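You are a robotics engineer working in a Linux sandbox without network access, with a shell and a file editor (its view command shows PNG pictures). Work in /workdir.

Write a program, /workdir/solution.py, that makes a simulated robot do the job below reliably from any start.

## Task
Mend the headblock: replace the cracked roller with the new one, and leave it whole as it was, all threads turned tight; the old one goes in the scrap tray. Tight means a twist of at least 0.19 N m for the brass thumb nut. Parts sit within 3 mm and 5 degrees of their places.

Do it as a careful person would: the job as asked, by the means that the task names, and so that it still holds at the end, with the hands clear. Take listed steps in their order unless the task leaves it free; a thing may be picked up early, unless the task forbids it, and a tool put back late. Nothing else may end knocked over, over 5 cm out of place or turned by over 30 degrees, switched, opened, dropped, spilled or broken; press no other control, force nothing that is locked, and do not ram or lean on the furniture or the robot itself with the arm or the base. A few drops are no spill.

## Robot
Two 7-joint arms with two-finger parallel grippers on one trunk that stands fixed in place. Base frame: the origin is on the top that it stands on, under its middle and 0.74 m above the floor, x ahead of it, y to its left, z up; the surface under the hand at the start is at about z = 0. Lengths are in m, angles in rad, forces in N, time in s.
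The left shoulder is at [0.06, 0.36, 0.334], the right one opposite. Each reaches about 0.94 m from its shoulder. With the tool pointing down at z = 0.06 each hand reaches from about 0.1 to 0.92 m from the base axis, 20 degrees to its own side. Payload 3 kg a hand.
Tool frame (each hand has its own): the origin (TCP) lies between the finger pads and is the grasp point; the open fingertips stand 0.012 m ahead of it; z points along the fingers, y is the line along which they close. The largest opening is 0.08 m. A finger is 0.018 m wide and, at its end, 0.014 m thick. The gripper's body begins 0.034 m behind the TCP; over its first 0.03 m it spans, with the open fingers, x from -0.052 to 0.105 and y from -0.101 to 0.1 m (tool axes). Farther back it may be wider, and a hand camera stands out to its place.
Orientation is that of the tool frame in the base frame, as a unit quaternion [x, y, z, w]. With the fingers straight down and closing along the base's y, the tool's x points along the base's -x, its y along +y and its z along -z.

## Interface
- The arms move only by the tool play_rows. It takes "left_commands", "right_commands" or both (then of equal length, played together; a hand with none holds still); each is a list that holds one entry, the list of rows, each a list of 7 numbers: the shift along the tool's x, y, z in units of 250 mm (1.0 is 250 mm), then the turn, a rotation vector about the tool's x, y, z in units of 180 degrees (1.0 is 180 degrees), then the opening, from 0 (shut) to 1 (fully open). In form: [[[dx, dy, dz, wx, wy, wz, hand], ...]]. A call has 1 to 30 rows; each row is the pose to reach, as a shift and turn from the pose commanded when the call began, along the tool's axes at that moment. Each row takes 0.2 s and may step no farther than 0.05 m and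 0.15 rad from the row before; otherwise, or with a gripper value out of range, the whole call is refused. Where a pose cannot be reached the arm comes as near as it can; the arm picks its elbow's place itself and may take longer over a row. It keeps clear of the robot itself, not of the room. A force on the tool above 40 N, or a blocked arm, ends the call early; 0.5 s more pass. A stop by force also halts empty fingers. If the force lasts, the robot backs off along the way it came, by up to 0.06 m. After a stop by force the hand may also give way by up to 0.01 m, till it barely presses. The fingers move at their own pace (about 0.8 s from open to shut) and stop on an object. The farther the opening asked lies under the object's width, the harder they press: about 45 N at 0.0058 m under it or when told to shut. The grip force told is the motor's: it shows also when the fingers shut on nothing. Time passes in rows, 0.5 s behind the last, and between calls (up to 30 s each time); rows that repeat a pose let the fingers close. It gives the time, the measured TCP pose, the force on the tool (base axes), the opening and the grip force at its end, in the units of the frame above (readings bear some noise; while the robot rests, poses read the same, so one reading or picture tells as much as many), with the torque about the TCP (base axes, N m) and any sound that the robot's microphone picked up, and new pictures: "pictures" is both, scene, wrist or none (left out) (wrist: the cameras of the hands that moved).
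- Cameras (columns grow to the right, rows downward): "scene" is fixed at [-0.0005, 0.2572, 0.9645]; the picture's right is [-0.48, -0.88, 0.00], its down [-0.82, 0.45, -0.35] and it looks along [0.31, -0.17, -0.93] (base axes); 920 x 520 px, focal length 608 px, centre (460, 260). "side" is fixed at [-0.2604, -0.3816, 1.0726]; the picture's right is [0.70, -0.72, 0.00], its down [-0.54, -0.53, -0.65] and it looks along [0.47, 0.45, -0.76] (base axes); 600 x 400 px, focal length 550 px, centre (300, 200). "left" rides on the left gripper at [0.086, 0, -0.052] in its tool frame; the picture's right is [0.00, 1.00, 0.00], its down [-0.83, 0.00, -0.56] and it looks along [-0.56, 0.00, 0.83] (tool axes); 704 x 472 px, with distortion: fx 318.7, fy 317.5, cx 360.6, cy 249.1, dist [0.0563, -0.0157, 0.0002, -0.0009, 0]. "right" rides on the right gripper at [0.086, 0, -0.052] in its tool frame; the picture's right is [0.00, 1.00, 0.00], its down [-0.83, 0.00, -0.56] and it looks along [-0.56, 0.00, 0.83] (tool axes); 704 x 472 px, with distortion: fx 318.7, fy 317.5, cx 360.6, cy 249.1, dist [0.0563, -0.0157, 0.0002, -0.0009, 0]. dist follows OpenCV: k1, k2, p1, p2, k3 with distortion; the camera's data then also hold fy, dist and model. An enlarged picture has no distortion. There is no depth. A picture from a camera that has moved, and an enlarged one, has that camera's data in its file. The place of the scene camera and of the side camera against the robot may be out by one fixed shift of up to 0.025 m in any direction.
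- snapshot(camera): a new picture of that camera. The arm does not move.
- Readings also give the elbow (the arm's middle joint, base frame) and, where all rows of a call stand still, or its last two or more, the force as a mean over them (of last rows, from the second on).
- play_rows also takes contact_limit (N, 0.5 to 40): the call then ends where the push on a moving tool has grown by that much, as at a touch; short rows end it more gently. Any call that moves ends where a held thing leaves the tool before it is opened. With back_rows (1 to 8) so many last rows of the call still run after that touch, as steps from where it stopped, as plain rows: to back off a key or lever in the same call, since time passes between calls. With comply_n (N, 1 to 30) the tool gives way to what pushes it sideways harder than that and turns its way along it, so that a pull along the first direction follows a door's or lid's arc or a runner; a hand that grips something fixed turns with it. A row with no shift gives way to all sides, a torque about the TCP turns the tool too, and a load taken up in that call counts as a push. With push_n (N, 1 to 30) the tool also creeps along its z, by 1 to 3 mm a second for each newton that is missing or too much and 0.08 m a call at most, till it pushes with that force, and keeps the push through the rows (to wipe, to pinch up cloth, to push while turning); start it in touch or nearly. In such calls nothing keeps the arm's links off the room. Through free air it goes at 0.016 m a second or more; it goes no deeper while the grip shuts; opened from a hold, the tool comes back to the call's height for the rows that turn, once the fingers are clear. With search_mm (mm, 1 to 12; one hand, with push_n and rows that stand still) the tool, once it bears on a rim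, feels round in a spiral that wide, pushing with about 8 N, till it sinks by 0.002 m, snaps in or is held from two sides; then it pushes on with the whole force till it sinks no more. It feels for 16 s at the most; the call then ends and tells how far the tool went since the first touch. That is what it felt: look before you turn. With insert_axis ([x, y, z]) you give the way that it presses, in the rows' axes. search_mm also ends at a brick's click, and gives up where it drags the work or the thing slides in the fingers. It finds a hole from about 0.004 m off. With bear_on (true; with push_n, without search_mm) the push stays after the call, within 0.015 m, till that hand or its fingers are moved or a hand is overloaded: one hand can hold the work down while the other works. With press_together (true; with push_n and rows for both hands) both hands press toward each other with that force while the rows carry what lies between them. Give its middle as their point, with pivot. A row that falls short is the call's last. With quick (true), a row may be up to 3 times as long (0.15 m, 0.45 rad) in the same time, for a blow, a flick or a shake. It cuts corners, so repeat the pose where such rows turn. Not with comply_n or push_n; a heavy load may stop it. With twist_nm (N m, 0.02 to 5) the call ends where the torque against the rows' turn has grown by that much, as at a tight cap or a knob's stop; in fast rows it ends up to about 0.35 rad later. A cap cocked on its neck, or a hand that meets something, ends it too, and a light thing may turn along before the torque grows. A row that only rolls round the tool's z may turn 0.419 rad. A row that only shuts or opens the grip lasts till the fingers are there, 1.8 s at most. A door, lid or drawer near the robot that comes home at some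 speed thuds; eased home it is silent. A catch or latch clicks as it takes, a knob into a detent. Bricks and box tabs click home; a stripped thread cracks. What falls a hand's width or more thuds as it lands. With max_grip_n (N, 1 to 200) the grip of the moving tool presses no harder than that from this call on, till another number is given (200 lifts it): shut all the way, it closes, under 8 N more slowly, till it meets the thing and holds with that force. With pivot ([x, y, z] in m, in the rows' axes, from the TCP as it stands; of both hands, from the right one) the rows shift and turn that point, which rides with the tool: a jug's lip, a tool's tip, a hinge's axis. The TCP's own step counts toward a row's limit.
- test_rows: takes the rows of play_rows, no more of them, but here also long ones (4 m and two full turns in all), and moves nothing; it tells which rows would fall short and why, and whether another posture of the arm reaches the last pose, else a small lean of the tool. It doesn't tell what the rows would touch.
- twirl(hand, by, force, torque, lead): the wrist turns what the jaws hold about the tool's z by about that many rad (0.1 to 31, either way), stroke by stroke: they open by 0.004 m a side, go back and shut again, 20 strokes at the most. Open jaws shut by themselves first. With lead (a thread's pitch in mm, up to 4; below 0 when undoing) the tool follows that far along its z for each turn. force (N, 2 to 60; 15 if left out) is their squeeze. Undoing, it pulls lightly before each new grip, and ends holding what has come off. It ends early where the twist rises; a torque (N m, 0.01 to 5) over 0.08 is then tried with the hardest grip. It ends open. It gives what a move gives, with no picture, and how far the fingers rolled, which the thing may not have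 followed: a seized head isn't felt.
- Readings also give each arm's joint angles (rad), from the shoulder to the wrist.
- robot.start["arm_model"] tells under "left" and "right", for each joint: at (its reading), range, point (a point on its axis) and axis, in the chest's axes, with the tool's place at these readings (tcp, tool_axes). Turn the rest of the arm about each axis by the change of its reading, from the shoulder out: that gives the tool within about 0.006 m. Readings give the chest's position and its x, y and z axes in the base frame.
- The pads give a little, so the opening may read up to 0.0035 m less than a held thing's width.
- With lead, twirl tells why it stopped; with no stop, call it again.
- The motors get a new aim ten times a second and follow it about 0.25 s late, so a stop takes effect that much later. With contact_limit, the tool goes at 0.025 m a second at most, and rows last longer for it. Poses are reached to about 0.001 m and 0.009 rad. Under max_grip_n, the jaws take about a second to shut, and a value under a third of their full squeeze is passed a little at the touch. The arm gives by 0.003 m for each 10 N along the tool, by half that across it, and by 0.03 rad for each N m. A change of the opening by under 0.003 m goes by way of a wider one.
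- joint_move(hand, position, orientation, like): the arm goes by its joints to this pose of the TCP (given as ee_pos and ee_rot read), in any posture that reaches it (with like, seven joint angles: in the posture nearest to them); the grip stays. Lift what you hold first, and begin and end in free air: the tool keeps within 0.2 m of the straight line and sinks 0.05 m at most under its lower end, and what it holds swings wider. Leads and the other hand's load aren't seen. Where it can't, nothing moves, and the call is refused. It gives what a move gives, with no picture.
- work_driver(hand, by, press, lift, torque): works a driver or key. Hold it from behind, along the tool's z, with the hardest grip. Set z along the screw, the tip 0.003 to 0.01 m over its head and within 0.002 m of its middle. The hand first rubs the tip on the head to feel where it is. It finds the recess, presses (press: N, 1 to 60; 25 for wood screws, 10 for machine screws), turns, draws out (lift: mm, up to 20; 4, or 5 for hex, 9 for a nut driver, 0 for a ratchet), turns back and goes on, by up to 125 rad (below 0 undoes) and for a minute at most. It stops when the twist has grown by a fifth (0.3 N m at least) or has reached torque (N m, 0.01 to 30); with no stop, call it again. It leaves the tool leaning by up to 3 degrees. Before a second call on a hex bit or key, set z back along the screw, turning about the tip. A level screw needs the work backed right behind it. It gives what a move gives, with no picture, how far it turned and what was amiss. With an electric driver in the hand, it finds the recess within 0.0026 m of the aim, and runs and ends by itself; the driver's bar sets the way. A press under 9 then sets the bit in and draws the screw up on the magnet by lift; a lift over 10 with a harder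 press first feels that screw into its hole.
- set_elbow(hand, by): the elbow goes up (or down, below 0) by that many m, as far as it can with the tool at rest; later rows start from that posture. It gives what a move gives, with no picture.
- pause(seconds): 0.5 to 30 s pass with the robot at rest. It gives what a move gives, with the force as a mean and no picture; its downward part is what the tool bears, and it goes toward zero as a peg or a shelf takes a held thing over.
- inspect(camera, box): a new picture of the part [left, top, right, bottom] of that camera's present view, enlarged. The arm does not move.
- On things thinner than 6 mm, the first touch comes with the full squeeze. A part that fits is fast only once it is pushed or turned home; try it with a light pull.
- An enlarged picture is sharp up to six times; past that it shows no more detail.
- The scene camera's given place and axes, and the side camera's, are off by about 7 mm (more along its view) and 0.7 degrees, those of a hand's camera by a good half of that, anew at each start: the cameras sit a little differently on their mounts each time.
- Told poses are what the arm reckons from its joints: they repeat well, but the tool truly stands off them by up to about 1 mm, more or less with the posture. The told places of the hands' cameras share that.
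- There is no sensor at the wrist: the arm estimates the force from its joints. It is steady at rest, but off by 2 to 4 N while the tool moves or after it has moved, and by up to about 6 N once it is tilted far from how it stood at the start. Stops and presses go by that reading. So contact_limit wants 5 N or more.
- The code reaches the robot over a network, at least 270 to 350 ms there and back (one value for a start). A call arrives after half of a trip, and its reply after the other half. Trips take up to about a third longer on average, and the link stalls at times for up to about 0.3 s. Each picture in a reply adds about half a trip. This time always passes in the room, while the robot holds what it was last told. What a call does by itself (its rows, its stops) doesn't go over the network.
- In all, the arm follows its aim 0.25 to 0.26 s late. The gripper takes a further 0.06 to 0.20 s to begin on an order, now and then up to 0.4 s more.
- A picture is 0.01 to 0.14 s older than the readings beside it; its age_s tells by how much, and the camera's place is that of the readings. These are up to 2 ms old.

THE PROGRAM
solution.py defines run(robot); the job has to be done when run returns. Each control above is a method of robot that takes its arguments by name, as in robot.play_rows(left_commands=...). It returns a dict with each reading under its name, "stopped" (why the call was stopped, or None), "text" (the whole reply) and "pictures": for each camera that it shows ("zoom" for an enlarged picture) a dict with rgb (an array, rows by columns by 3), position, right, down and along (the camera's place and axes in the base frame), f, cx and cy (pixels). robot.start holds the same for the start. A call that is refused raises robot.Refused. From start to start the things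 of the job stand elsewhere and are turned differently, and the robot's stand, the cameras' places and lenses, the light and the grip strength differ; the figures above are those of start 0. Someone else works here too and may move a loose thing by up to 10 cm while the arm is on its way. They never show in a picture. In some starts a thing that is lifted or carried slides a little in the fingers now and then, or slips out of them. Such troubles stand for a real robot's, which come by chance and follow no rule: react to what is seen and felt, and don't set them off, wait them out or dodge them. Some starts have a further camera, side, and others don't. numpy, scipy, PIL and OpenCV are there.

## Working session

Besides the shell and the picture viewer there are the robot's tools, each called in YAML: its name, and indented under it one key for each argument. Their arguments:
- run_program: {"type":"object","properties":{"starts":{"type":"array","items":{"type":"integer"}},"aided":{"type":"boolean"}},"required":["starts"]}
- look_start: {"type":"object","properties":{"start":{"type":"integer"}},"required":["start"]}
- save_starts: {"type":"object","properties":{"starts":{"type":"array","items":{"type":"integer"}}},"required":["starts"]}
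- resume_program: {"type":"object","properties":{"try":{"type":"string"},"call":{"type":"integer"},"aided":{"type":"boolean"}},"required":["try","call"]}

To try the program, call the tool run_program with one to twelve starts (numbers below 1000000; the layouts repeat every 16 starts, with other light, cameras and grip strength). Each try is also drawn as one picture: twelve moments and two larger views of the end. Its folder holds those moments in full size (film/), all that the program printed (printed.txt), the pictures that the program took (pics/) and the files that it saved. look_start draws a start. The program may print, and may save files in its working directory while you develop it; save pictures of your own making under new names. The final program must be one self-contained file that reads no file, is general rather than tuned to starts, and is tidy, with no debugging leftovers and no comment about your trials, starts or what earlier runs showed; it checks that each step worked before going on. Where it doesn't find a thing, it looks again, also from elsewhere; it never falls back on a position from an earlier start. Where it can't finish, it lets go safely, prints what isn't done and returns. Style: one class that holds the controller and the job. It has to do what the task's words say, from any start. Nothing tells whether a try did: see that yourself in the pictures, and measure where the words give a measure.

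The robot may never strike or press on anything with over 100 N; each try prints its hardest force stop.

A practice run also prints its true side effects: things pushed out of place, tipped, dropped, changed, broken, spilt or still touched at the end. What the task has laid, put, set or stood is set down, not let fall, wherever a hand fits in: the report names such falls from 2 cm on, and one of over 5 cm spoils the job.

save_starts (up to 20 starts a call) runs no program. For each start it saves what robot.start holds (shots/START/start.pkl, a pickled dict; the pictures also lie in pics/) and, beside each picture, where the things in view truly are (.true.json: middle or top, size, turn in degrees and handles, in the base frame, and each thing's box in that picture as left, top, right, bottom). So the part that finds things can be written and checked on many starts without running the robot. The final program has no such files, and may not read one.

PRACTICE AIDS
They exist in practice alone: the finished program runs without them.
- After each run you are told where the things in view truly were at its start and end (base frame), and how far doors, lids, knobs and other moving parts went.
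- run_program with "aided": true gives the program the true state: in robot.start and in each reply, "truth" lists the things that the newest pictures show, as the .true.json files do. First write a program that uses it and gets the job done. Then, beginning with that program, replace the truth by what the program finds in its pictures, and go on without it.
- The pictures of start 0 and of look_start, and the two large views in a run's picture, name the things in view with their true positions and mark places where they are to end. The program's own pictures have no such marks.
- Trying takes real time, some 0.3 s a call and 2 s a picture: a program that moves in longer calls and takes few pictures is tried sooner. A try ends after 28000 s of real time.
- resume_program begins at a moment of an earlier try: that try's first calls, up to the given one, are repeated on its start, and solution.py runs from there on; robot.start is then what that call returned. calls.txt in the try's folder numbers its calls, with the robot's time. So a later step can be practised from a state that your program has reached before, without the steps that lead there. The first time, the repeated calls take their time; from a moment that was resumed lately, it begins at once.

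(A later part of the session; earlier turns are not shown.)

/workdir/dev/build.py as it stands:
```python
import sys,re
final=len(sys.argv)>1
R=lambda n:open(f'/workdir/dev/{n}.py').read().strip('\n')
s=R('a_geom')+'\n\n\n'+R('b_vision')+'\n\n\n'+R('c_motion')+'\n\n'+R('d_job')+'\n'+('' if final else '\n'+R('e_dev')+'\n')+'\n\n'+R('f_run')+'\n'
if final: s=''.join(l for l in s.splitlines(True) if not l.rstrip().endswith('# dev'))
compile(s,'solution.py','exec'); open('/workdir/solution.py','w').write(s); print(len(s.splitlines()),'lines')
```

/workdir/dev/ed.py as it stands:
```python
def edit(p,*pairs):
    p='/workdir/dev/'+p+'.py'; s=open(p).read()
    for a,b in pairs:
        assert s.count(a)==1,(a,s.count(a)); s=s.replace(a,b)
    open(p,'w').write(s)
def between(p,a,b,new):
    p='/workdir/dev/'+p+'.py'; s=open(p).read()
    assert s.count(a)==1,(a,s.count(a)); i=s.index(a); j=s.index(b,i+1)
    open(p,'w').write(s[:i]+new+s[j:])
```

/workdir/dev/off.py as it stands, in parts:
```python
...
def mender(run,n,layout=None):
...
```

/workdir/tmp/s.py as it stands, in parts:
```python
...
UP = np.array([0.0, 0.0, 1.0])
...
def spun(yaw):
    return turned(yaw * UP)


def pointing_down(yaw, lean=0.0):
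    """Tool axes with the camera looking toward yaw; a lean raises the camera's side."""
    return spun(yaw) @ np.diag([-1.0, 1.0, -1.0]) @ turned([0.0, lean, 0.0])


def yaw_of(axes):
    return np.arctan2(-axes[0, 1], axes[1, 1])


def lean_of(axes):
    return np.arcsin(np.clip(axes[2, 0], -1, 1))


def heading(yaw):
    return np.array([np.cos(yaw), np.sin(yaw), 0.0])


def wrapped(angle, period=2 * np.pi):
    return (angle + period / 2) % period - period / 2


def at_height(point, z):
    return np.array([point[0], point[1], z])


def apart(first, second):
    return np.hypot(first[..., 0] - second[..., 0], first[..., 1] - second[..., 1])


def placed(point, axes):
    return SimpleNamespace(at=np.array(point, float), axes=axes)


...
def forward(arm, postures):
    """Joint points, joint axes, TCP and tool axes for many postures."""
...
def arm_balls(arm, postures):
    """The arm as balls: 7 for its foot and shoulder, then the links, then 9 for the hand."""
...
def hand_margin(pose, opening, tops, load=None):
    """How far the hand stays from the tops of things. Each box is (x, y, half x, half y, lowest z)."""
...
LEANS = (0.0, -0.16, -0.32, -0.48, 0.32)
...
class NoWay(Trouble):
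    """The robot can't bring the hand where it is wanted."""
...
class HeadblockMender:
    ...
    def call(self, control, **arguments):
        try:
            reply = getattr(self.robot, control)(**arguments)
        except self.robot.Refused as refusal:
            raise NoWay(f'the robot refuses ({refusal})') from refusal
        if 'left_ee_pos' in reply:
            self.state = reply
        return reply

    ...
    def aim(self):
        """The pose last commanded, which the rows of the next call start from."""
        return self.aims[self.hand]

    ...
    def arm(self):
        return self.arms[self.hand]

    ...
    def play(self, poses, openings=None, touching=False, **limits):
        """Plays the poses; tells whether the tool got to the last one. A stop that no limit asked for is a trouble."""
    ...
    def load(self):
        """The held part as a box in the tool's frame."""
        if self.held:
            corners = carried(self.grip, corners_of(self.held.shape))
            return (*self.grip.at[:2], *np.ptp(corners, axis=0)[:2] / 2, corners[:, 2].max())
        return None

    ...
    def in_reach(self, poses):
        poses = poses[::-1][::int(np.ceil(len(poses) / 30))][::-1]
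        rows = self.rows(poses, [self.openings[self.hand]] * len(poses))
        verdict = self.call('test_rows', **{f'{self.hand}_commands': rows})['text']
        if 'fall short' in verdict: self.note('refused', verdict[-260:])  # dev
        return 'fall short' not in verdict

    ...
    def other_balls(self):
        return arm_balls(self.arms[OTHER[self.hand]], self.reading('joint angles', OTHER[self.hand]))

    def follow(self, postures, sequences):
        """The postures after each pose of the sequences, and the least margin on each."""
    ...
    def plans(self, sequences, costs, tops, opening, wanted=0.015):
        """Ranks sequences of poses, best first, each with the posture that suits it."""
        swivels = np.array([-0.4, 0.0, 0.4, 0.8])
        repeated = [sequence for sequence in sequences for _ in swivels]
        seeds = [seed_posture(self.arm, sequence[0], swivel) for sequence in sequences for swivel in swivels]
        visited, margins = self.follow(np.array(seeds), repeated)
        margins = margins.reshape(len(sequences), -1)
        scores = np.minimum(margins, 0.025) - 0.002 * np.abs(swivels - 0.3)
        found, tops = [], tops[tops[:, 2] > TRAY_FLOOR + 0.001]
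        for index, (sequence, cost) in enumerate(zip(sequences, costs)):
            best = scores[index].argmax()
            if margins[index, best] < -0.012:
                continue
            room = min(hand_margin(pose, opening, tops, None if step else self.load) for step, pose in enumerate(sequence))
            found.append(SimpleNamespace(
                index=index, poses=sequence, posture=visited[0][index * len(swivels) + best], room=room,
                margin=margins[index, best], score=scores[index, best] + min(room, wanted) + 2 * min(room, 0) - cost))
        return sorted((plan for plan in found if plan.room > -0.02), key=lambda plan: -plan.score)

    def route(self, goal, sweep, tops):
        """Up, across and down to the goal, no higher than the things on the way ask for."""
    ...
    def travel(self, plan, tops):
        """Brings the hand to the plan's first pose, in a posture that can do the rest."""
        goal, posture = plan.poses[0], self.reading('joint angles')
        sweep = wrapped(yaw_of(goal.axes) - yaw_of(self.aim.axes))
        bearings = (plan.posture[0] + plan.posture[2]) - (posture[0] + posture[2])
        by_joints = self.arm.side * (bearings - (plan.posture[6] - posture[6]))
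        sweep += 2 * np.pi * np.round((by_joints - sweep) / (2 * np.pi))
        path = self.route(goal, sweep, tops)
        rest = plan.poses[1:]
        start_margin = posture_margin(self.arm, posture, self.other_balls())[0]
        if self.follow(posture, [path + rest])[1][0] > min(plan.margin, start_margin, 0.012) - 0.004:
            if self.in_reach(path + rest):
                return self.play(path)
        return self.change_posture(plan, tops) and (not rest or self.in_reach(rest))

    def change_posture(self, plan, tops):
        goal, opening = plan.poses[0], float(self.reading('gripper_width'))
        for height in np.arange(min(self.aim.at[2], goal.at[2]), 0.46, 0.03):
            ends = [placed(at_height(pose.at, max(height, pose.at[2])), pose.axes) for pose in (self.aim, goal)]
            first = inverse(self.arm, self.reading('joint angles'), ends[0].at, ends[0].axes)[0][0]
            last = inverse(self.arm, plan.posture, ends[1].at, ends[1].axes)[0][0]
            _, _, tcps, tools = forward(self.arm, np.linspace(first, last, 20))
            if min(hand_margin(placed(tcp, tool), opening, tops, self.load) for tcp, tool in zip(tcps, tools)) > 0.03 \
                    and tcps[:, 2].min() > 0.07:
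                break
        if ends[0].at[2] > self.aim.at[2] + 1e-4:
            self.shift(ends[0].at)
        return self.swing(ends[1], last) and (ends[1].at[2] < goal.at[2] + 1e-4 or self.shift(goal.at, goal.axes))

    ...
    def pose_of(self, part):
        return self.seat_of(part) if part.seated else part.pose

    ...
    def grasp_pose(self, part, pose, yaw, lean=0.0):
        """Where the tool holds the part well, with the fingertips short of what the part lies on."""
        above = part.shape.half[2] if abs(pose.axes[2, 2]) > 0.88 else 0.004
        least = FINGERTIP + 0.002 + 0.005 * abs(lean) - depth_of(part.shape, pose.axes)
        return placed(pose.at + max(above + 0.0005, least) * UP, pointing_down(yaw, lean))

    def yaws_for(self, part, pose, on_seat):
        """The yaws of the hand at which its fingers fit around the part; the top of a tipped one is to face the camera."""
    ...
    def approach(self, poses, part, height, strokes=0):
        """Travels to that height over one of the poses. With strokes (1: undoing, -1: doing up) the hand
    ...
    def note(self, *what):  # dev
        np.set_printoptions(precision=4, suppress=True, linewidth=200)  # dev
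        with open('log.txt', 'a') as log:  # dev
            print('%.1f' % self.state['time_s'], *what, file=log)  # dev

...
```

```bash
cd /workdir && cat runs/043_start215/log.txt
```

```text
-80 0.015 0 201  193  161  153  149  153  169  193  197  197  177  193  210 
-80 0.015 -0.25 181  141  137  137  185 
-80 0.015 -0.48 230  230  125  129  177 
-80 0.045 0 201  193  161  153  149  153  169  193  197  197  173  193  210 
-80 0.045 -0.25 181  141  137  137  185 
-80 0.045 -0.48 173  129  125  133  177 
-80 0.072 0 201  193  161  153o 149o 153o 161  193  197  197  173  193  210 
-80 0.072 -0.25 181  141  137  137  185 
-80 0.072 -0.48 169  129  125  133  177 
-80 0.1 0 197  193  161  153o 153o 153o 161  193  197  197  169  185  193 
-80 0.14 0 165o 157o 157o 157o 157o 157o 157o 157o 165o 161o 157o 157o 165o
-80 0.19 0 181o 201o 181o 157o 157o 157o 157o 173o 197o 197o 197o 185o 161o
-53 0.015 0 201  193  165  153  149  153  169  193  201  197  177  193  210 
-53 0.015 -0.25 185  141  137  141  185 
-53 0.015 -0.48 173  129  125  129  173 
-53 0.045 0 201  193  165  153  149  153  165  193  201  197  177  193  210 
-53 0.045 -0.25 181  141  137  141  185 
-53 0.045 -0.48 173  133  125  133  173 
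-53 0.072 0 201  193  165  153  149  153  161  193  201  197  173  193  210 
-53 0.072 -0.25 181  141  137  141  185 
-53 0.072 -0.48 173  133  125  133  173 
-53 0.1 0 201  193  161  153  149  153  157  193  201  197  173  181  197 
-53 0.14 0 161o 157o 141  121o 121o 121o 137  153o 165o 161o 145  149o 165o
-53 0.19 0 161o 165o 153o 125o 121o 121o 133o 149o 161o 157o 161o 153o 141o
-20 0.015 0 201  193  165  153  149  153  165  189  197  197  177  189  230?
-20 0.015 -0.25 185  137  137  141  181 
-20 0.015 -0.48 177  129  121  129  173 
-20 0.045 0 201  193  165  153  149  153  161  189  201  197  177  189  230?
-20 0.045 -0.25 185  137  137  141  181 
-20 0.045 -0.48 177  133  121  129  173 
-20 0.072 0 201  193  165  153  149  153  157  189  197  197  177  189  230?
-20 0.072 -0.25 185  137  137  141  181 
-20 0.072 -0.48 177  133  125  129  173 
-20 0.1 0 197  193  165  153  149  153  153  189  197  197  173  181  230?
-20 0.14 0 165o 157o 145o 121o 121? 125o 137o 157o 165o 161o 145  161o 230?
-20 0.19 0 169o 141o 121? 121? 121? 141o 157o 161o 161o 157o 141o 149o 230?
```

```bash
cd /workdir && python3 - <<'EOF'
import sys; sys.path.insert(0,'dev')
from ed import *
between('a_geom','def arm_balls(','def hand_margin(','''def arm_balls(arm, postures):
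    """The arm as balls: 6 for its foot and shoulder, then the links, then 9 for the hand."""
    points, axes, tcp, tool = forward(arm, postures)
    shoulder, upper, elbow, wrist = points[:, 0], points[:, 2], points[:, 3], points[:, 5]
    forearm = axes[:, 4] * np.sign(np.sum(axes[:, 4] * (wrist - elbow), 1))[:, None]
    x, y, z = tool[..., 0], tool[..., 1], tool[..., 2]
    balls = [(shoulder - k * UP, r) for k, r in ((0.19, 0.065), (0.13, 0.065), (0.06, 0.07))]
    balls += [(shoulder + k * axes[:, 1], 0.065) for k in (-0.07, 0, 0.07)]
    balls += [(shoulder + k * (upper - shoulder), 0.065) for k in (0.25, 0.45, 0.65, 0.85)]
    balls += [(elbow + k * axes[:, 3], 0.06) for k in (-0.055, 0, 0.055)]
    balls += [(wrist - k * forearm, 0.058) for k in (0.33, 0.27, 0.21)]
    balls += [(wrist - k * forearm - 0.075 * axes[:, 5], 0.04) for k in (0.14, 0.07, 0)]
    balls += [(wrist, 0.055)]
    balls += [(tcp - k * z, 0.05) for k in (0.245, 0.19, 0.135, 0.055)]
    balls += [(tcp - 0.058 * z + k * y, 0.025) for k in (-0.079, -0.05, 0.05, 0.079)]
    balls += [(tcp - 0.062 * z + 0.085 * x, 0.03)]
    return np.stack([centre for centre, _ in balls], 1), np.array([radius for _, radius in balls])


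def posture_margin(arm, postures, other_balls):
    """How far the postures stay from the trunk, the arms' feet, the other arm, the own shoulder and the joints' ends."""
    postures = np.atleast_2d(postures)
    centres, radii = arm_balls(arm, postures)
    moving, sizes = centres[:, 6:], radii[6:]
    trunk = np.hypot(moving[..., 0], moving[..., 1]) - 0.03 - sizes
    bracket = np.maximum(np.abs(moving - [0.0, 0.0, 0.05]) - [0.075, 0.035, 0.06], 0)
    bracket = np.linalg.norm(bracket, axis=2) - sizes
    beside = np.minimum(apart(moving, arm.points[0]), apart(moving, other_balls[0][0, 0])) - 0.097
    feet = np.hypot(np.maximum(beside, 0), np.maximum(moving[..., 2] - 0.155, 0)) - sizes
    other = np.linalg.norm(moving[:, :, None] - other_balls[0][0], axis=3) - sizes[:, None] - other_balls[1]
    own = np.linalg.norm(centres[:, -10:, None] - centres[:, None, :6], axis=3) - radii[-10:, None] - radii[:6]
    joints = 0.2 * np.minimum(postures - arm.low, arm.high - postures).min(1)
    return np.min([trunk.min(1), bracket.min(1), feet.min(1), other.min((1, 2)), own.min((1, 2)), joints], axis=0)


''')
EOF
python3 dev/build.py; cat > tmp/t.py <<'EOF'
exec(open('dev/off.py').read())
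m=mender('042_start215',9)
out,ql,qr=pickle.load(open('runs/043_start215/foot.pkl','rb'))
foot=m.arms['left'].points[0]; y0=yaw_of(m.aim.axes); y0=(y0+np.radians(60))%(2*np.pi)-np.radians(60)
key=None
other=m.other_balls()
for way,z,lean,yaw,d,n,why in out:
    if (way,z,lean)!=key: key=(way,z,lean); print('\n%4d %.3f %5.2f'%key,end=' ')
    if not why or n<4 or ('body' not in why and 'other' not in why): print('   .',end=''); continue
    P=[placed(at_height(foot+e*heading(np.radians(way)),z),pointing_down(yaw,lean)) for e in (0.23,d-0.002)]
    first=placed(P[0].at+0.02*heading(np.radians(way)),spun((yaw-y0)/2)@m.aim.axes)
    v,_=m.follow(qr,[[first]+P])
    print('%4d'%(1e3*posture_margin(m.arm,v[-1],other)[0]),end='')
EOF
python3 tmp/t.py
```

```text
1800 lines

 -80 0.015  0.00    0   0  -5   5   1   5   7   3  -4   1   4  -3  -3
 -80 0.015 -0.25  -43  -1   2   0   4
 -80 0.015 -0.48    .   .   2   3   5
 -80 0.045  0.00    0   0  -5   2   0   2   7   3  -4   1   0  -3  -3
 -80 0.045 -0.25  -21   4   2   0   4
 -80 0.045 -0.48  -79 -72   2   7   5
 -80 0.072  0.00    0   0  -5  -4  -8  -4   0   3  -4   1   0  -3  -3
 -80 0.072 -0.25   -5   4   2   0   4
 -80 0.072 -0.48  -50 -61   2   7   5
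 -80 0.100  0.00   -4   0  -4  -5  -5  -5   0   4  -4   1  -2  -9 -17
 -80 0.140  0.00   -4  -2  -2  -2  -2  -2  -2  -2  -4  -1  -2  -4 -15
 -80 0.190  0.00    9  24  20  -2  -2  -2  -2  12  25  21  29  18 -20
 -53 0.015  0.00    0   0  -1   5   1   5   7   3   0   1   4  -3  -3
 -53 0.015 -0.25    4   4   2   4   4
 -53 0.015 -0.48  -40   2   2   3   2
 -53 0.045  0.00    0   0  -1   5   1   5   3   3   0   1   4  -3  -3
 -53 0.045 -0.25    0   4   2   4   4
 -53 0.045 -0.48  -36   6   2   7   2
 -53 0.072  0.00    0   0  -1   5   1   5   0   3   0   1   0  -3  -3
 -53 0.072 -0.25    0   4   2   4   4
 -53 0.072 -0.48  -25   6   2   7   2
 -53 0.100  0.00    0   0  -4   5   1   5  -3   4   0   1   0 -13 -13
 -53 0.140  0.00   -8  -1   8  -3  -3  -3   6  -1  -4  -1   8 -11 -14
 -53 0.190  0.00   -9   3  17   2   0   0   6  -6  -9  -6  19 -10 -39
 -20 0.015  0.00    0   0  -1   5   1   5   3   0  -4   1   4  -7   .
 -20 0.015 -0.25    4   0   2   4   0
 -20 0.015 -0.48    5   2  -1   2   2
 -20 0.045  0.00    0   0  -1   5   1   5   0   0   0   1   4  -7   .
 -20 0.045 -0.25    4   0   2   4   0
 -20 0.045 -0.48    5   6  -1   2   2
 -20 0.072  0.00    0   0  -1   5   1   5  -3   0  -4   1   4  -7   .
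 -20 0.072 -0.25    4   0   2   4   0
 -20 0.072 -0.48    5   6   2   2   2
 -20 0.100  0.00   -4   0  -1   5   1   5  -6   0  -4   1   0 -13   .
 -20 0.140  0.00   -4  -1  11  -3   .  -1   5   1  -4  -1   7  -1   .
 -20 0.190  0.00   -2 -17   .   .   .  23  26   3  -9  -6   2 -14   .
```

```bash
cd /workdir && python3 - <<'EOF'
import sys; sys.path.insert(0,'dev')
from ed import *
between('c_motion','        path = self.route(goal, sweep, tops)\n','    def change_posture(','''        path, rest = self.route(goal, sweep, tops), plan.poses[1:]
        start_margin = posture_margin(self.arm, posture, self.other_balls())[0]
        roomy = self.follow(posture, [path + rest])[1][0] > min(plan.margin, start_margin, 0.012) - 0.004
        if roomy and self.in_reach(path + rest):
            return self.play(path)
        if self.change_posture(plan, tops):
            return not rest or self.in_reach(rest)
        path = self.route(goal, sweep + wrapped(yaw_of(goal.axes) - yaw_of(self.aim.axes) - sweep), tops)
        return not roomy and self.in_reach(path + rest) and self.play(path)

''')
edit('c_motion',('''            raise NoWay(f'the robot refuses''','''            self.note('REFUSAL', control, refusal)  # dev
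            raise NoWay(f'the robot refuses'''))
EOF
python3 dev/build.py; cat > tmp/t.py <<'EOF'
exec(open('dev/off.py').read())
HeadblockMender.bumps=np.zeros((0,3))
def go(plans,tops):
    for p in plans[:6]: print('   margin %.3f room %.3f swing %.0f yaw %.0f lean %.2f'%(p.margin,p.room,np.degrees(p.swing),np.degrees(yaw_of(p.poses[2].axes)),lean_of(p.poses[2].axes)))
    if not plans: raise NoWay()
    return plans[0]
for run,n in (('042_start215',9),('042_start214',9)):
    m=mender(run,n); m.go=go; m.openings['right']=0.043
    for nut in m.nuts:
        pose=m.pose_of(nut); print(run,pose.at)
        m.approach([m.grasp_pose(nut,pose,y) for y in m.yaws_for(nut,pose,True)],nut,0.12,1)
m=mender('035_start201',37); m.go=go; r=m.new_roller; r.pose.at[:2]=(0.086,0.23)
m.approach([m.grasp_pose(r,r.pose,y,l) for l in LEANS for y in m.yaws_for(r,r.pose,False)],r,0.12)
EOF
python3 tmp/t.py; grep -e STEP -e HAND -e refused -e TROUBLE runs/042_start214/log.txt | cut -c1-150;  grep -A1 -e 'STEP' runs/042_start214/log.txt | grep plan
```

```text
1803 lines
042_start215 [0.1581 0.2316 0.065 ]
   margin 0.015 room 0.044 swing 45 yaw 95 lean 0.00
   margin 0.011 room 0.044 swing 45 yaw 118 lean 0.00
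042_start215 [0.1723 0.0763 0.065 ]
   margin 0.019 room 0.044 swing 135 yaw 140 lean 0.00
   margin 0.010 room 0.044 swing 270 yaw 50 lean 0.00
   margin 0.010 room 0.044 swing 225 yaw 95 lean 0.00
   margin 0.010 room 0.044 swing 225 yaw 73 lean 0.00
   margin 0.010 room 0.044 swing 180 yaw 118 lean 0.00
   margin 0.010 room 0.044 swing 180 yaw 95 lean 0.00
042_start214 [0.1406 0.1818 0.065 ]
   margin 0.023 room 0.045 swing 90 yaw 65 lean 0.00
   margin 0.008 room 0.045 swing 90 yaw 87 lean 0.00
   margin -0.005 room 0.044 swing 270 yaw -25 lean 0.00
   margin -0.005 room 0.044 swing 270 yaw -3 lean 0.00
   margin 0.001 room 0.044 swing 135 yaw 42 lean 0.00
   margin -0.005 room 0.044 swing 225 yaw -25 lean 0.00
042_start214 [0.1936 0.0351 0.065 ]
   margin 0.020 room 0.049 swing 270 yaw 42 lean 0.00
   margin 0.020 room 0.049 swing 225 yaw 87 lean 0.00
   margin 0.020 room 0.049 swing 225 yaw 65 lean 0.00
   margin 0.016 room 0.049 swing 270 yaw 20 lean 0.00
   margin -0.006 room 0.025 swing 0 yaw 107 lean -0.16
   margin -0.007 room 0.023 swing 0 yaw 130 lean -0.16
   margin -0.006 room 0.024 swing 0 yaw 85 lean -0.16
   margin 0.003 room 0.016 swing 0 yaw 107 lean -0.32
   margin -0.010 room 0.037 swing 0 yaw 62 lean -0.16
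   margin 0.002 room 0.013 swing 0 yaw 85 lean -0.32
0.0 STEP find the headblock
40.1 STEP take off the first nut
374.5 STEP take off the second nut
527.0 STEP take off the cover
554.3 STEP look into the headblock
557.1 STEP put the cracked roller in the scrap tray
592.8 STEP put the new roller on
626.6 STEP put the cover on
655.4 STEP do up the first nut
1080.3 STEP do up the second nut
1318.2 STEP see that the cracked roller is still in the tray
40.1 plan 15 margin 0.018 room 0.045 [0.1382 0.1793 0.0725] yaw 87 lean 0.00
374.5 plan 13 margin 0.019 room 0.044 [0.1908 0.0324 0.0725] yaw 42 lean 0.00
527.0 plan 0 margin 0.021 room 0.009 [0.1647 0.106  0.061 ] yaw 110 lean 0.00
554.3 plan 9 margin 0.046 room 0.100 [0.1657 0.1039 0.18  ] yaw 30 lean 0.00
557.1 plan 15 margin 0.026 room 0.159 [ 0.2839 -0.171   0.27  ] yaw 30 lean 0.00
592.8 plan 13 margin 0.119 room 0.016 [0.288  0.0858 0.0204] yaw -137 lean 0.00
626.6 plan 1 margin 0.119 room 0.016 [0.3607 0.19   0.0127] yaw -150 lean 0.00
655.4 plan 9 margin 0.036 room 0.015 [ 0.2399 -0.0501  0.015 ] yaw 132 lean 0.00
1080.3 plan 2 margin 0.073 room 0.024 [0.3603 0.0702 0.0153] yaw -24 lean 0.00
1318.2 plan 33 margin 0.026 room 0.142 [ 0.2853 -0.171   0.27  ] yaw 90 lean 0.00
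```

```bash
cd /workdir && python3 - <<'EOF'
import sys; sys.path.insert(0,'dev')
from ed import *
edit('c_motion',('self.route(goal, sweep + wrapped(yaw_of(goal.axes) - yaw_of(self.aim.axes) - sweep), tops)','self.route(goal, sweep, tops)'),
('''        scores = np.minimum(margins, 0.025) - 0.002''','''        scores = np.minimum(margins, 0.025) + 2 * np.minimum(margins - 0.002, 0) - 0.002'''))
EOF
python3 dev/build.py; python3 tmp/t.py | tail -6
```

```text
1803 lines
   margin 0.003 room 0.016 swing 0 yaw 107 lean -0.32
   margin 0.002 room 0.013 swing 0 yaw 85 lean -0.32
   margin 0.001 room 0.013 swing 0 yaw 130 lean -0.32
   margin -0.001 room 0.028 swing 0 yaw 62 lean -0.32
   margin 0.006 room 0.020 swing 0 yaw 62 lean -0.48
   margin -0.006 room 0.025 swing 0 yaw 107 lean -0.16
```

run_program:
  starts: [231,230,216,217,218,219,220,221]

```text
start 231: the program ran to its end; ended at 1653 s after 824 calls; force stops 3, the hardest at 40 N; side effects: none; picture: runs/044_start231/film.png
truly, at the start (base frame, m): headblock middle [0.165, 0.152, 0.035], turned -85.0 degrees; new roller middle [0.357, 0.176, 0.01], turned -49.0 degrees; head cover middle [0.165, 0.152, 0.053], turned -85.0 degrees; brass thumb nut middle [0.157, 0.23, 0.065], turned -85.0 degrees; brass thumb nut middle [0.172, 0.074, 0.065], turned -85.0 degrees; cracked roller middle [0.156, 0.115, 0.034], turned -85.0 degrees; scrap tray top [0.32, -0.002, 0.004], turned 0.0 degrees; headblock leaflet middle [0.541, 0.1, 0.133], turned -97.0 degrees; green tile block middle [0.56, 0.46, 0.048], turned 89.0 degrees; green tour shirt middle [0.343, 0.591, 0.032], its own corners (two of the hem, then the upper outer ends) [[0.264, 0.587, 0.001], [0.336, 0.595, 0.001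], [0.392, 0.493, 0.001], [0.288, 0.668, 0.001]], the middle of its top edge [0.427, 0.569, 0.005], 20% lying open; step one key middle [0.443, 0.789, 0.123], slid to -0.0 (shut 0.0, open 0.003); step two key middle [0.485, 0.789, 0.123], slid to -0.0 (shut 0.0, open 0.003); green spares tray middle [0.318, 0.375, 0.006], turned -88.0 degrees; step three key middle [0.527, 0.789, 0.123], slid to -0.0 (shut 0.0, open 0.003); step four key middle [0.569, 0.789, 0.123], slid to -0.0 (shut 0.0, open 0.003); step five key middle [0.611, 0.789, 0.123], slid to -0.0 (shut 0.0, open 0.003)
truly, at the end (base frame, m): headblock middle [0.164, 0.152, 0.035], turned -84.0 degrees; new roller middle [0.156, 0.116, 0.034], turned -77.0 degrees; head cover middle [0.164, 0.153, 0.053], turned -84.0 degrees; brass thumb nut middle [0.156, 0.23, 0.065], turned 176.0 degrees; brass thumb nut middle [0.171, 0.075, 0.065], turned -151.0 degrees; cracked roller middle [0.321, 0.002, 0.014], turned -142.0 degrees; scrap tray top [0.32, -0.001, 0.004], turned 0.0 degrees; scrap tray middle [0.32, -0.001, 0.014], turned 0.0 degrees; green spares tray middle [0.318, 0.375, 0.006], turned -88.0 degrees; headblock leaflet middle [0.541, 0.1, 0.133], turned -97.0 degrees; green tile block middle [0.56, 0.46, 0.048], turned 89.0 degrees; step four key middle [0.569, 0.789, 0.123], slid to -0.0 (shut 0.0, open 0.003)
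truly, parts that move: step one key slides from 0 (shut) to 3 (open) mm: -0 at the start, -0 to -0 on the way, -0 at the end; step two key slides from 0 (shut) to 3 (open) mm: -0 at the start, -0 to -0 on the way, -0 at the end; step three key slides from 0 (shut) to 3 (open) mm: -0 at the start, -0 to -0 on the way, -0 at the end; step four key slides from 0 (shut) to 3 (open) mm: -0 at the start, -0 to -0 on the way, -0 at the end; step five key slides from 0 (shut) to 3 (open) mm: -0 at the start, -0 to -0 on the way, -0 at the end
take off the cover: the arm met something.
do up the second nut: the nut slipped out of the fingers.
do up the second nut: the camera gets too few views of the headblock.
do up the second nut: the fingers missed the nut.
do up the second nut: the camera gets too few views of the headblock.
do up the second nut: the fingers meet something beside the nut.
do up the second nut: the nut does not get tight.
do up the second nut: the nut does not get tight.
do up the second nut: the nut does not get tight.
Not done: do up the second nut; see that the cracked roller is still in the tray

start 230: the program ran to its end; ended at 1043 s after 429 calls; force stops 1, the hardest at 40 N; side effects: none; picture: runs/044_start230/film.png
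truly, at the start (base frame, m): headblock middle [0.165, 0.107, 0.035], turned -70.0 degrees; new roller middle [0.288, 0.086, 0.01], turned 168.0 degrees; head cover middle [0.165, 0.107, 0.053], turned -70.0 degrees; brass thumb nut middle [0.138, 0.18, 0.065], turned -70.0 degrees; brass thumb nut middle [0.191, 0.033, 0.065], turned -70.0 degrees; cracked roller middle [0.166, 0.069, 0.034], turned -70.0 degrees; scrap tray top [0.285, -0.171, 0.004], turned -78.0 degrees; headblock leaflet middle [0.533, 0.051, 0.133], turned -110.0 degrees; green tile block middle [0.56, 0.41, 0.048], turned 89.0 degrees; green tour shirt middle [0.343, 0.541, 0.032], its own corners (two of the hem, then the upper outer ends) [[0.264, 0.537, 0.001], [0.336, 0.545, 0.001], [0.392, 0.443, 0.001], [0.288, 0.618, 0.001]], the middle of its top edge [0.427, 0.519, 0.005], 20% lying open; step three key middle [0.527, 0.739, 0.123], slid to -0.0 (shut 0.0, open 0.003); step two key middle [0.485, 0.739, 0.123], slid to -0.0 (shut 0.0, open 0.003); step four key middle [0.569, 0.739, 0.123], slid to -0.0 (shut 0.0, open 0.003); step five key middle [0.611, 0.739, 0.123], slid to -0.0 (shut 0.0, open 0.003); step six key middle [0.653, 0.739, 0.123], slid to -0.0 (shut 0.0, open 0.003); green spares tray middle [0.277, 0.325, 0.006], turned -67.0 degrees
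truly, at the end (base frame, m): headblock middle [0.166, 0.103, 0.035], turned -70.0 degrees; new roller middle [0.167, 0.065, 0.034], turned 111.0 degrees; head cover middle [0.166, 0.103, 0.052], turned -70.0 degrees; brass thumb nut middle [0.14, 0.176, 0.065], turned 128.0 degrees; brass thumb nut middle [0.193, 0.029, 0.065], turned -38.0 degrees; cracked roller middle [0.285, -0.172, 0.014], turned -25.0 degrees; scrap tray top [0.285, -0.171, 0.004], turned -78.0 degrees; scrap tray middle [0.285, -0.171, 0.014], turned -78.0 degrees; red tour shirt middle [0.337, -0.419, 0.032], its own corners (two of the hem, then the upper outer ends) [[0.416, -0.415, 0.001], [0.344, -0.423, 0.001], [0.288, -0.321, 0.001], [0.392, -0.496, 0.001]], the middle of its top edge [0.253, -0.397, 0.005], 20% lying open; headblock leaflet middle [0.533, 0.051, 0.133], turned -110.0 degrees; step four key middle [0.569, 0.739, 0.123], slid to -0.0 (shut 0.0, open 0.003); step five key middle [0.611, 0.739, 0.123], slid to -0.0 (shut 0.0, open 0.003); step three key middle [0.527, 0.739, 0.123], slid to -0.0 (shut 0.0, open 0.003); step six key middle [0.653, 0.739, 0.123], slid to -0.0 (shut 0.0, open 0.003); step two key middle [0.485, 0.739, 0.123], slid to -0.0 (shut 0.0, open 0.003); step seven key middle [0.695, 0.739, 0.123], slid to -0.0 (shut 0.0, open 0.003)
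truly, parts that move: step three key slides from 0 (shut) to 3 (open) mm: -0 at the start, -0 to -0 on the way, -0 at the end; step two key slides from 0 (shut) to 3 (open) mm: -0 at the start, -0 to -0 on the way, -0 at the end; step four key slides from 0 (shut) to 3 (open) mm: -0 at the start, -0 to -0 on the way, -0 at the end; step five key slides from 0 (shut) to 3 (open) mm: -0 at the start, -0 to -0 on the way, -0 at the end; step six key slides from 0 (shut) to 3 (open) mm: -0 at the start, -0 to -0 on the way, -0 at the end; step seven key slides from 0 (shut) to 3 (open) mm: -0 at the start, -0 to -0 on the way, -0 at the end
take off the second nut: the arm met something.
The headblock is mended.

start 216: the program ran to its end; ended at 787 s after 302 calls; force stops 0; side effects: none; picture: runs/044_start216/film.png
truly, at the start (base frame, m): headblock middle [0.211, 0.114, 0.035], turned -103.0 degrees; new roller middle [0.362, 0.259, 0.01], turned 106.0 degrees; head cover middle [0.211, 0.114, 0.053], turned -103.0 degrees; brass thumb nut middle [0.229, 0.19, 0.065], turned -103.0 degrees; brass thumb nut middle [0.193, 0.038, 0.065], turned -103.0 degrees; cracked roller middle [0.191, 0.082, 0.034], turned -103.0 degrees; scrap tray top [0.29, -0.085, 0.004], turned -99.0 degrees; headblock leaflet middle [0.557, 0.076, 0.133], turned -100.0 degrees; green tile block middle [0.56, 0.46, 0.048], turned 89.0 degrees; scrap tray middle [0.29, -0.085, 0.014], turned -99.0 degrees; green tour shirt middle [0.343, 0.591, 0.032], its own corners (two of the hem, then the upper outer ends) [[0.264, 0.587, 0.001], [0.336, 0.595, 0.001], [0.392, 0.493, 0.001], [0.288, 0.668, 0.001]], the middle of its top edge [0.427, 0.569, 0.005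], 20% lying open; step three key middle [0.527, 0.789, 0.123], slid to -0.0 (shut 0.0, open 0.003); step four key middle [0.569, 0.789, 0.123], slid to -0.0 (shut 0.0, open 0.003); step five key middle [0.611, 0.789, 0.123], slid to -0.0 (shut 0.0, open 0.003); green spares tray middle [0.264, 0.372, 0.006], turned -89.0 degrees; step six key middle [0.653, 0.789, 0.123], slid to -0.0 (shut 0.0, open 0.003)
truly, at the end (base frame, m): headblock middle [0.212, 0.114, 0.035], turned -103.0 degrees; new roller middle [0.192, 0.082, 0.034], turned 25.0 degrees; head cover middle [0.212, 0.115, 0.052], turned -103.0 degrees; brass thumb nut middle [0.23, 0.19, 0.065], turned -166.0 degrees; brass thumb nut middle [0.194, 0.038, 0.065], turned 168.0 degrees; cracked roller middle [0.288, -0.083, 0.014], turned -25.0 degrees; scrap tray top [0.29, -0.085, 0.004], turned -99.0 degrees; scrap tray middle [0.29, -0.085, 0.014], turned -99.0 degrees; headblock leaflet middle [0.557, 0.076, 0.133], turned -100.0 degrees; red tour shirt middle [0.337, -0.369, 0.032], its own corners (two of the hem, then the upper outer ends) [[0.416, -0.365, 0.001], [0.344, -0.373, 0.001], [0.288, -0.271, 0.001], [0.392, -0.446, 0.001]], the middle of its top edge [0.253, -0.347, 0.005], 20% lying open; green tile block middle [0.56, 0.46, 0.048], turned 89.0 degrees; red pedal lead middle [0.305, -0.491, -0.009]; step four key middle [0.569, 0.789, 0.123], slid to -0.0 (shut 0.0, open 0.003)
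truly, parts that move: step three key slides from 0 (shut) to 3 (open) mm: -0 at the start, -0 to -0 on the way, -0 at the end; step four key slides from 0 (shut) to 3 (open) mm: -0 at the start, -0 to -0 on the way, -0 at the end; step five key slides from 0 (shut) to 3 (open) mm: -0 at the start, -0 to -0 on the way, -0 at the end; step six key slides from 0 (shut) to 3 (open) mm: -0 at the start, -0 to -0 on the way, -0 at the end
The headblock is mended.

start 217: the program ran to its end; ended at 1014 s after 398 calls; force stops 0; side effects: none; picture: runs/044_start217/film.png
truly, at the start (base frame, m): headblock middle [0.164, 0.01, 0.035], turned -73.0 degrees; new roller middle [0.145, 0.182, 0.01], turned -7.0 degrees; head cover middle [0.164, 0.01, 0.053], turned -73.0 degrees; brass thumb nut middle [0.141, 0.085, 0.065], turned -73.0 degrees; brass thumb nut middle [0.186, -0.064, 0.065], turned -73.0 degrees; cracked roller middle [0.162, -0.028, 0.034], turned -73.0 degrees; scrap tray top [0.325, -0.205, 0.004], turned -84.0 degrees; headblock leaflet middle [0.547, -0.083, 0.133], turned -78.0 degrees; green tile block middle [0.56, 0.36, 0.048], turned 89.0 degrees
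truly, at the end (base frame, m): headblock middle [0.163, 0.01, 0.035], turned -74.0 degrees; new roller middle [0.162, -0.028, 0.034], turned 24.0 degrees; head cover middle [0.163, 0.01, 0.052], turned -73.0 degrees; brass thumb nut middle [0.141, 0.085, 0.065], turned 106.0 degrees; brass thumb nut middle [0.185, -0.065, 0.065], turned -76.0 degrees; cracked roller middle [0.326, -0.205, 0.014], turned -85.0 degrees; scrap tray top [0.325, -0.205, 0.004], turned -84.0 degrees; scrap tray middle [0.325, -0.205, 0.014], turned -84.0 degrees; headblock leaflet middle [0.547, -0.083, 0.133], turned -78.0 degrees; red tour shirt middle [0.337, -0.469, 0.032], its own corners (two of the hem, then the upper outer ends) [[0.416, -0.465, 0.001], [0.344, -0.473, 0.001], [0.288, -0.371, 0.001], [0.392, -0.546, 0.001]], the middle of its top edge [0.253, -0.447, 0.005], 20% lying open; red pedal lead middle [0.305, -0.591, -0.009]; yellow pedal lead middle [0.305, -0.607, -0.009]
truly, parts that move: step four key slides from 0 (shut) to 3 (open) mm: -0 at the start, -0 to -0 on the way, -0 at the end; step five key slides from 0 (shut) to 3 (open) mm: -0 at the start, -0 to -0 on the way, -0 at the end; step three key slides from 0 (shut) to 3 (open) mm: -0 at the start, -0 to -0 on the way, -0 at the end; step six key slides from 0 (shut) to 3 (open) mm: -0 at the start, -0 to -0 on the way, -0 at the end; step seven key slides from 0 (shut) to 3 (open) mm: -0 at the start, -0 to -0 on the way, -0 at the end; step eight key slides from 0 (shut) to 3 (open) mm: -0 at the start, -0 to -0 on the way, -0 at the end; drum machine tempo knob turns from 0 (shut) to 270 (open) degrees: 135 at the start, 135 to 135 on the way, 135 at the end; drum machine run key slides from 0 (shut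) to 3 (open) mm: -0 at the start, -0 to -0 on the way, -0 at the end
The headblock is mended.

start 218: the program ran to its end; ended at 891 s after 351 calls; force stops 1, the hardest at 40 N; side effects: none; picture: runs/044_start218/film.png
truly, at the start (base frame, m): headblock middle [0.215, 0.032, 0.035], turned -118.0 degrees; new roller middle [0.262, 0.188, 0.01], turned 5.0 degrees; head cover middle [0.215, 0.032, 0.053], turned -118.0 degrees; brass thumb nut middle [0.252, 0.101, 0.065], turned -118.0 degrees; brass thumb nut middle [0.179, -0.037, 0.065], turned -118.0 degrees; cracked roller middle [0.188, 0.005, 0.034], turned -118.0 degrees; scrap tray top [0.283, -0.187, 0.004], turned -76.0 degrees; headblock leaflet middle [0.459, 0.142, 0.133], turned -80.0 degrees; green tile block middle [0.51, 0.41, 0.048], turned 89.0 degrees
truly, at the end (base frame, m): headblock middle [0.215, 0.031, 0.035], turned -119.0 degrees; new roller middle [0.187, 0.005, 0.034], turned 97.0 degrees; head cover middle [0.216, 0.031, 0.052], turned -118.0 degrees; brass thumb nut middle [0.253, 0.099, 0.065], turned 139.0 degrees; brass thumb nut middle [0.178, -0.038, 0.065], turned 164.0 degrees; cracked roller middle [0.284, -0.186, 0.014], turned -101.0 degrees; scrap tray top [0.283, -0.188, 0.004], turned -76.0 degrees; scrap tray middle [0.283, -0.188, 0.014], turned -76.0 degrees; red tour shirt middle [0.287, -0.419, 0.032], its own corners (two of the hem, then the upper outer ends) [[0.366, -0.415, 0.001], [0.294, -0.423, 0.001], [0.238, -0.321, 0.001], [0.342, -0.496, 0.001]], the middle of its top edge [0.203, -0.397, 0.005], 20% lying open; headblock leaflet middle [0.459, 0.142, 0.133], turned -80.0 degrees; red pedal lead middle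 [0.255, -0.541, -0.009]; yellow pedal lead middle [0.255, -0.557, -0.009]; green pedal lead middle [0.255, -0.573, -0.009]; blue pedal lead middle [0.255, -0.59, -0.009]
truly, parts that move: step five key slides from 0 (shut) to 3 (open) mm: -0 at the start, -0 to -0 on the way, -0 at the end; step six key slides from 0 (shut) to 3 (open) mm: -0 at the start, -0 to -0 on the way, -0 at the end; step four key slides from 0 (shut) to 3 (open) mm: -0 at the start, -0 to -0 on the way, -0 at the end; step seven key slides from 0 (shut) to 3 (open) mm: -0 at the start, -0 to -0 on the way, -0 at the end; step three key slides from 0 (shut) to 3 (open) mm: -0 at the start, -0 to -0 on the way, -0 at the end; step eight key slides from 0 (shut) to 3 (open) mm: -0 at the start, -0 to -0 on the way, -0 at the end; step two key slides from 0 (shut) to 3 (open) mm: -0 at the start, -0 to -0 on the way, -0 at the end
The headblock is mended.

start 219: the program ran to its end; ended at 825 s after 314 calls; force stops 0; side effects: none; picture: runs/044_start219/film.png
truly, at the start (base frame, m): headblock middle [0.258, 0.101, 0.035], turned -130.0 degrees; new roller middle [0.235, 0.309, 0.014], turned -112.0 degrees; head cover middle [0.258, 0.101, 0.053], turned -130.0 degrees; brass thumb nut middle [0.308, 0.16, 0.065], turned -130.0 degrees; brass thumb nut middle [0.208, 0.041, 0.065], turned -130.0 degrees; cracked roller middle [0.226, 0.081, 0.034], turned -130.0 degrees; scrap tray top [0.254, -0.142, 0.004], turned -103.0 degrees; headblock leaflet middle [0.556, 0.144, 0.133], turned -76.0 degrees; step one key middle [0.443, 0.739, 0.123], slid to -0.0 (shut 0.0, open 0.003); green tour shirt middle [0.343, 0.541, 0.032], its own corners (two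 of the hem, then the upper outer ends) [[0.264, 0.537, 0.001], [0.336, 0.545, 0.001], [0.392, 0.443, 0.001], [0.288, 0.618, 0.001]], the middle of its top edge [0.427, 0.519, 0.005], 20% lying open; green tile block middle [0.56, 0.41, 0.048], turned 89.0 degrees; step two key middle [0.485, 0.739, 0.123], slid to -0.0 (shut 0.0, open 0.003); step three key middle [0.527, 0.739, 0.123], slid to -0.0 (shut 0.0, open 0.003); step four key middle [0.569, 0.739, 0.123], slid to -0.0 (shut 0.0, open 0.003); fifth c synthesiser key middle [0.275, 0.745, 0.124], turned to -0.0 degrees (shut 0.0, open 4.0); step five key middle [0.611, 0.739, 0.123], slid to -0.0 (shut 0.0, open 0.003)
truly, at the end (base frame, m): headblock middle [0.255, 0.098, 0.035], turned -130.0 degrees; new roller middle [0.222, 0.078, 0.034], turned 167.0 degrees; head cover middle [0.255, 0.098, 0.052], turned -130.0 degrees; brass thumb nut middle [0.305, 0.158, 0.065], turned 105.0 degrees; brass thumb nut middle [0.204, 0.039, 0.065], turned 103.0 degrees; cracked roller middle [0.256, -0.14, 0.014], turned -24.0 degrees; scrap tray top [0.254, -0.142, 0.004], turned -103.0 degrees; scrap tray middle [0.254, -0.142, 0.014], turned -103.0 degrees; red tour shirt middle [0.337, -0.419, 0.032], its own corners (two of the hem, then the upper outer ends) [[0.416, -0.415, 0.001], [0.344, -0.423, 0.001], [0.288, -0.321, 0.001], [0.392, -0.496, 0.001]], the middle of its top edge [0.253, -0.397, 0.005], 20% lying open; headblock leaflet middle [0.556, 0.144, 0.133], turned -76.0 degrees; step four key middle [0.569, 0.739, 0.123], slid to -0.0 (shut 0.0, open 0.003); step five key middle [0.611, 0.739, 0.123], slid to -0.0 (shut 0.0, open 0.003); step three key middle [0.527, 0.739, 0.123], slid to -0.0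 (shut 0.0, open 0.003); step six key middle [0.653, 0.739, 0.123], slid to -0.0 (shut 0.0, open 0.003); step two key middle [0.485, 0.739, 0.123], slid to -0.0 (shut 0.0, open 0.003); step seven key middle [0.695, 0.739, 0.123], slid to -0.0 (shut 0.0, open 0.003)
truly, parts that move: step one key slides from 0 (shut) to 3 (open) mm: -0 at the start, -0 to -0 on the way, -0 at the end; step two key slides from 0 (shut) to 3 (open) mm: -0 at the start, -0 to -0 on the way, -0 at the end; step three key slides from 0 (shut) to 3 (open) mm: -0 at the start, -0 to -0 on the way, -0 at the end; step four key slides from 0 (shut) to 3 (open) mm: -0 at the start, -0 to -0 on the way, -0 at the end; fifth c synthesiser key turns from 0 (shut) to 4 (open) degrees: -0 at the start, -0 to -0 on the way, -0 at the end; step five key slides from 0 (shut) to 3 (open) mm: -0 at the start, -0 to -0 on the way, -0 at the end; step six key slides from 0 (shut) to 3 (open) mm: -0 at the start, -0 to -0 on the way, -0 at the end; step seven key slides from 0 (shut) to 3 (open) mm: -0 at the start, -0 to -0 on the way, -0 at the end
The headblock is mended.

start 220: the program ran to its end; ended at 771 s after 304 calls; force stops 0; side effects: none; picture: runs/044_start220/film.png
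truly, at the start (base frame, m): headblock middle [0.25, 0.123, 0.035], turned -80.0 degrees; new roller middle [0.367, 0.246, 0.01], turned -110.0 degrees; head cover middle [0.25, 0.123, 0.053], turned -80.0 degrees; brass thumb nut middle [0.237, 0.2, 0.065], turned -80.0 degrees; brass thumb nut middle [0.263, 0.046, 0.065], turned -80.0 degrees; cracked roller middle [0.244, 0.085, 0.034], turned -80.0 degrees; scrap tray top [0.282, -0.089, 0.004], turned -108.0 degrees; headblock leaflet middle [0.542, 0.154, 0.133], turned -88.0 degrees; green tile block middle [0.56, 0.46, 0.048], turned 89.0 degrees; green tour shirt middle [0.343, 0.591, 0.032], its own corners (two of the hem, then the upper outer ends) [[0.264, 0.587, 0.001], [0.336, 0.595, 0.001], [0.392, 0.493, 0.001], [0.288, 0.668, 0.001]], the middle of its top edge [0.427, 0.569, 0.005], 20% lying open; step one key middle [0.443, 0.789, 0.123], slid to -0.0 (shut 0.0, open 0.003); step two key middle [0.485, 0.789, 0.123], slid to -0.0 (shut 0.0, open 0.003); step three key middle [0.527, 0.789, 0.123], slid to -0.0 (shut 0.0, open 0.003); step four key middle [0.569, 0.789, 0.123], slid to -0.0 (shut 0.0, open 0.003); step five key middle [0.611, 0.789, 0.123], slid to -0.0 (shut 0.0, open 0.003); fifth c synthesiser key middle [0.275, 0.795, 0.124], turned to -0.0 degrees (shut 0.0, open 4.0)
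truly, at the end (base frame, m): headblock middle [0.25, 0.124, 0.035], turned -80.0 degrees; new roller middle [0.244, 0.086, 0.034], turned -144.0 degrees; head cover middle [0.249, 0.124, 0.052], turned -80.0 degrees; brass thumb nut middle [0.237, 0.2, 0.065], turned -102.0 degrees; brass thumb nut middle [0.263, 0.047, 0.065], turned 87.0 degrees; cracked roller middle [0.284, -0.088, 0.014], turned -115.0 degrees; scrap tray top [0.282, -0.089, 0.004], turned -108.0 degrees; scrap tray middle [0.282, -0.089, 0.014], turned -108.0 degrees; red tour shirt middle [0.337, -0.369, 0.032], its own corners (two of the hem, then the upper outer ends) [[0.416, -0.365, 0.001], [0.344, -0.373, 0.001], [0.288, -0.271, 0.001], [0.392, -0.446, 0.001]], the middle of its top edge [0.253, -0.347, 0.005], 20% lying open; headblock leaflet middle [0.542, 0.154, 0.133], turned -88.0 degrees; green tile block middle [0.56, 0.46, 0.048], turned 89.0 degrees; red pedal lead middle [0.305, -0.491, -0.009]; step four key middle [0.569, 0.789, 0.123], slid to -0.0 (shut 0.0, open 0.003); green spares tray middle [0.272, 0.324, 0.006], turned -90.0 degrees
truly, parts that move: step one key slides from 0 (shut) to 3 (open) mm: -0 at the start, -0 to -0 on the way, -0 at the end; step two key slides from 0 (shut) to 3 (open) mm: -0 at the start, -0 to -0 on the way, -0 at the end; step three key slides from 0 (shut) to 3 (open) mm: -0 at the start, -0 to -0 on the way, -0 at the end; step four key slides from 0 (shut) to 3 (open) mm: -0 at the start, -0 to -0 on the way, -0 at the end; step five key slides from 0 (shut) to 3 (open) mm: -0 at the start, -0 to -0 on the way, -0 at the end; fifth c synthesiser key turns from 0 (shut) to 4 (open) degrees: -0 at the start, -0 to -0 on the way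, -0 at the end
The headblock is mended.

start 221: the program ran to its end; ended at 876 s after 338 calls; force stops 1, the hardest at 40 N; side effects: none; picture: runs/044_start221/film.png
truly, at the start (base frame, m): headblock middle [0.303, -0.039, 0.035], turned -137.0 degrees; new roller middle [0.124, 0.157, 0.01], turned 144.0 degrees; head cover middle [0.303, -0.039, 0.053], turned -137.0 degrees; brass thumb nut middle [0.361, 0.014, 0.065], turned -137.0 degrees; brass thumb nut middle [0.246, -0.092, 0.065], turned -137.0 degrees; cracked roller middle [0.268, -0.054, 0.034], turned -137.0 degrees; scrap tray top [0.296, -0.313, 0.004], turned -116.0 degrees; headblock leaflet middle [0.543, -0.022, 0.133], turned -86.0 degrees; green tile block middle [0.56, 0.26, 0.048], turned 89.0 degrees; scrap tray middle [0.296, -0.313, 0.014], turned -116.0 degrees; red tour shirt middle [0.337, -0.569, 0.032], its own corners (two of the hem, then the upper outer ends) [[0.416, -0.565, 0.001], [0.344, -0.573, 0.001], [0.288, -0.471, 0.001], [0.392, -0.646, 0.001]], the middle of its top edge [0.253, -0.547, 0.005], 20% lying open; green spares tray middle [0.319, 0.171, 0.006], turned -77.0 degrees
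truly, at the end (base frame, m): headblock middle [0.302, -0.038, 0.035], turned -139.0 degrees; new roller middle [0.268, -0.053, 0.034], turned 153.0 degrees; head cover middle [0.302, -0.038, 0.052], turned -139.0 degrees; brass thumb nut middle [0.362, 0.012, 0.065], turned 148.0 degrees; brass thumb nut middle [0.243, -0.089, 0.065], turned 71.0 degrees; cracked roller middle [0.295, -0.312, 0.014], turned -115.0 degrees; scrap tray top [0.296, -0.314, 0.004], turned -116.0 degrees; scrap tray middle [0.296, -0.314, 0.014], turned -116.0 degrees; red tour shirt middle [0.337, -0.569, 0.032], its own corners (two of the hem, then the upper outer ends) [[0.416, -0.565, 0.001], [0.344, -0.573, 0.001], [0.288, -0.471, 0.001], [0.392, -0.646, 0.001]], the middle of its top edge [0.253, -0.547, 0.005], 20% lying open; headblock leaflet middle [0.543, -0.022, 0.133], turned -86.0 degrees; red pedal lead middle [0.305, -0.691, -0.009]; yellow pedal lead middle [0.305, -0.707, -0.009]
truly, parts that move: step four key slides from 0 (shut) to 3 (open) mm: -0 at the start, -0 to -0 on the way, -0 at the end; step five key slides from 0 (shut) to 3 (open) mm: -0 at the start, -0 to -0 on the way, -0 at the end; step three key slides from 0 (shut) to 3 (open) mm: -0 at the start, -0 to -0 on the way, -0 at the end; step six key slides from 0 (shut) to 3 (open) mm: -0 at the start, -0 to -0 on the way, -0 at the end; step two key slides from 0 (shut) to 3 (open) mm: -0 at the start, -0 to -0 on the way, -0 at the end; drum machine tempo knob turns from 0 (shut) to 270 (open) degrees: 135 at the start, 135 to 135 on the way, 135 at the end; step seven key slides from 0 (shut) to 3 (open) mm: -0 at the start, -0 to -0 on the way, -0 at the end; drum machine voice knob turns from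 0 (shut) to 120 (open) degrees: 0 at the start, 0 to 0 on the way, 0 at the end
The headblock is mended.
```

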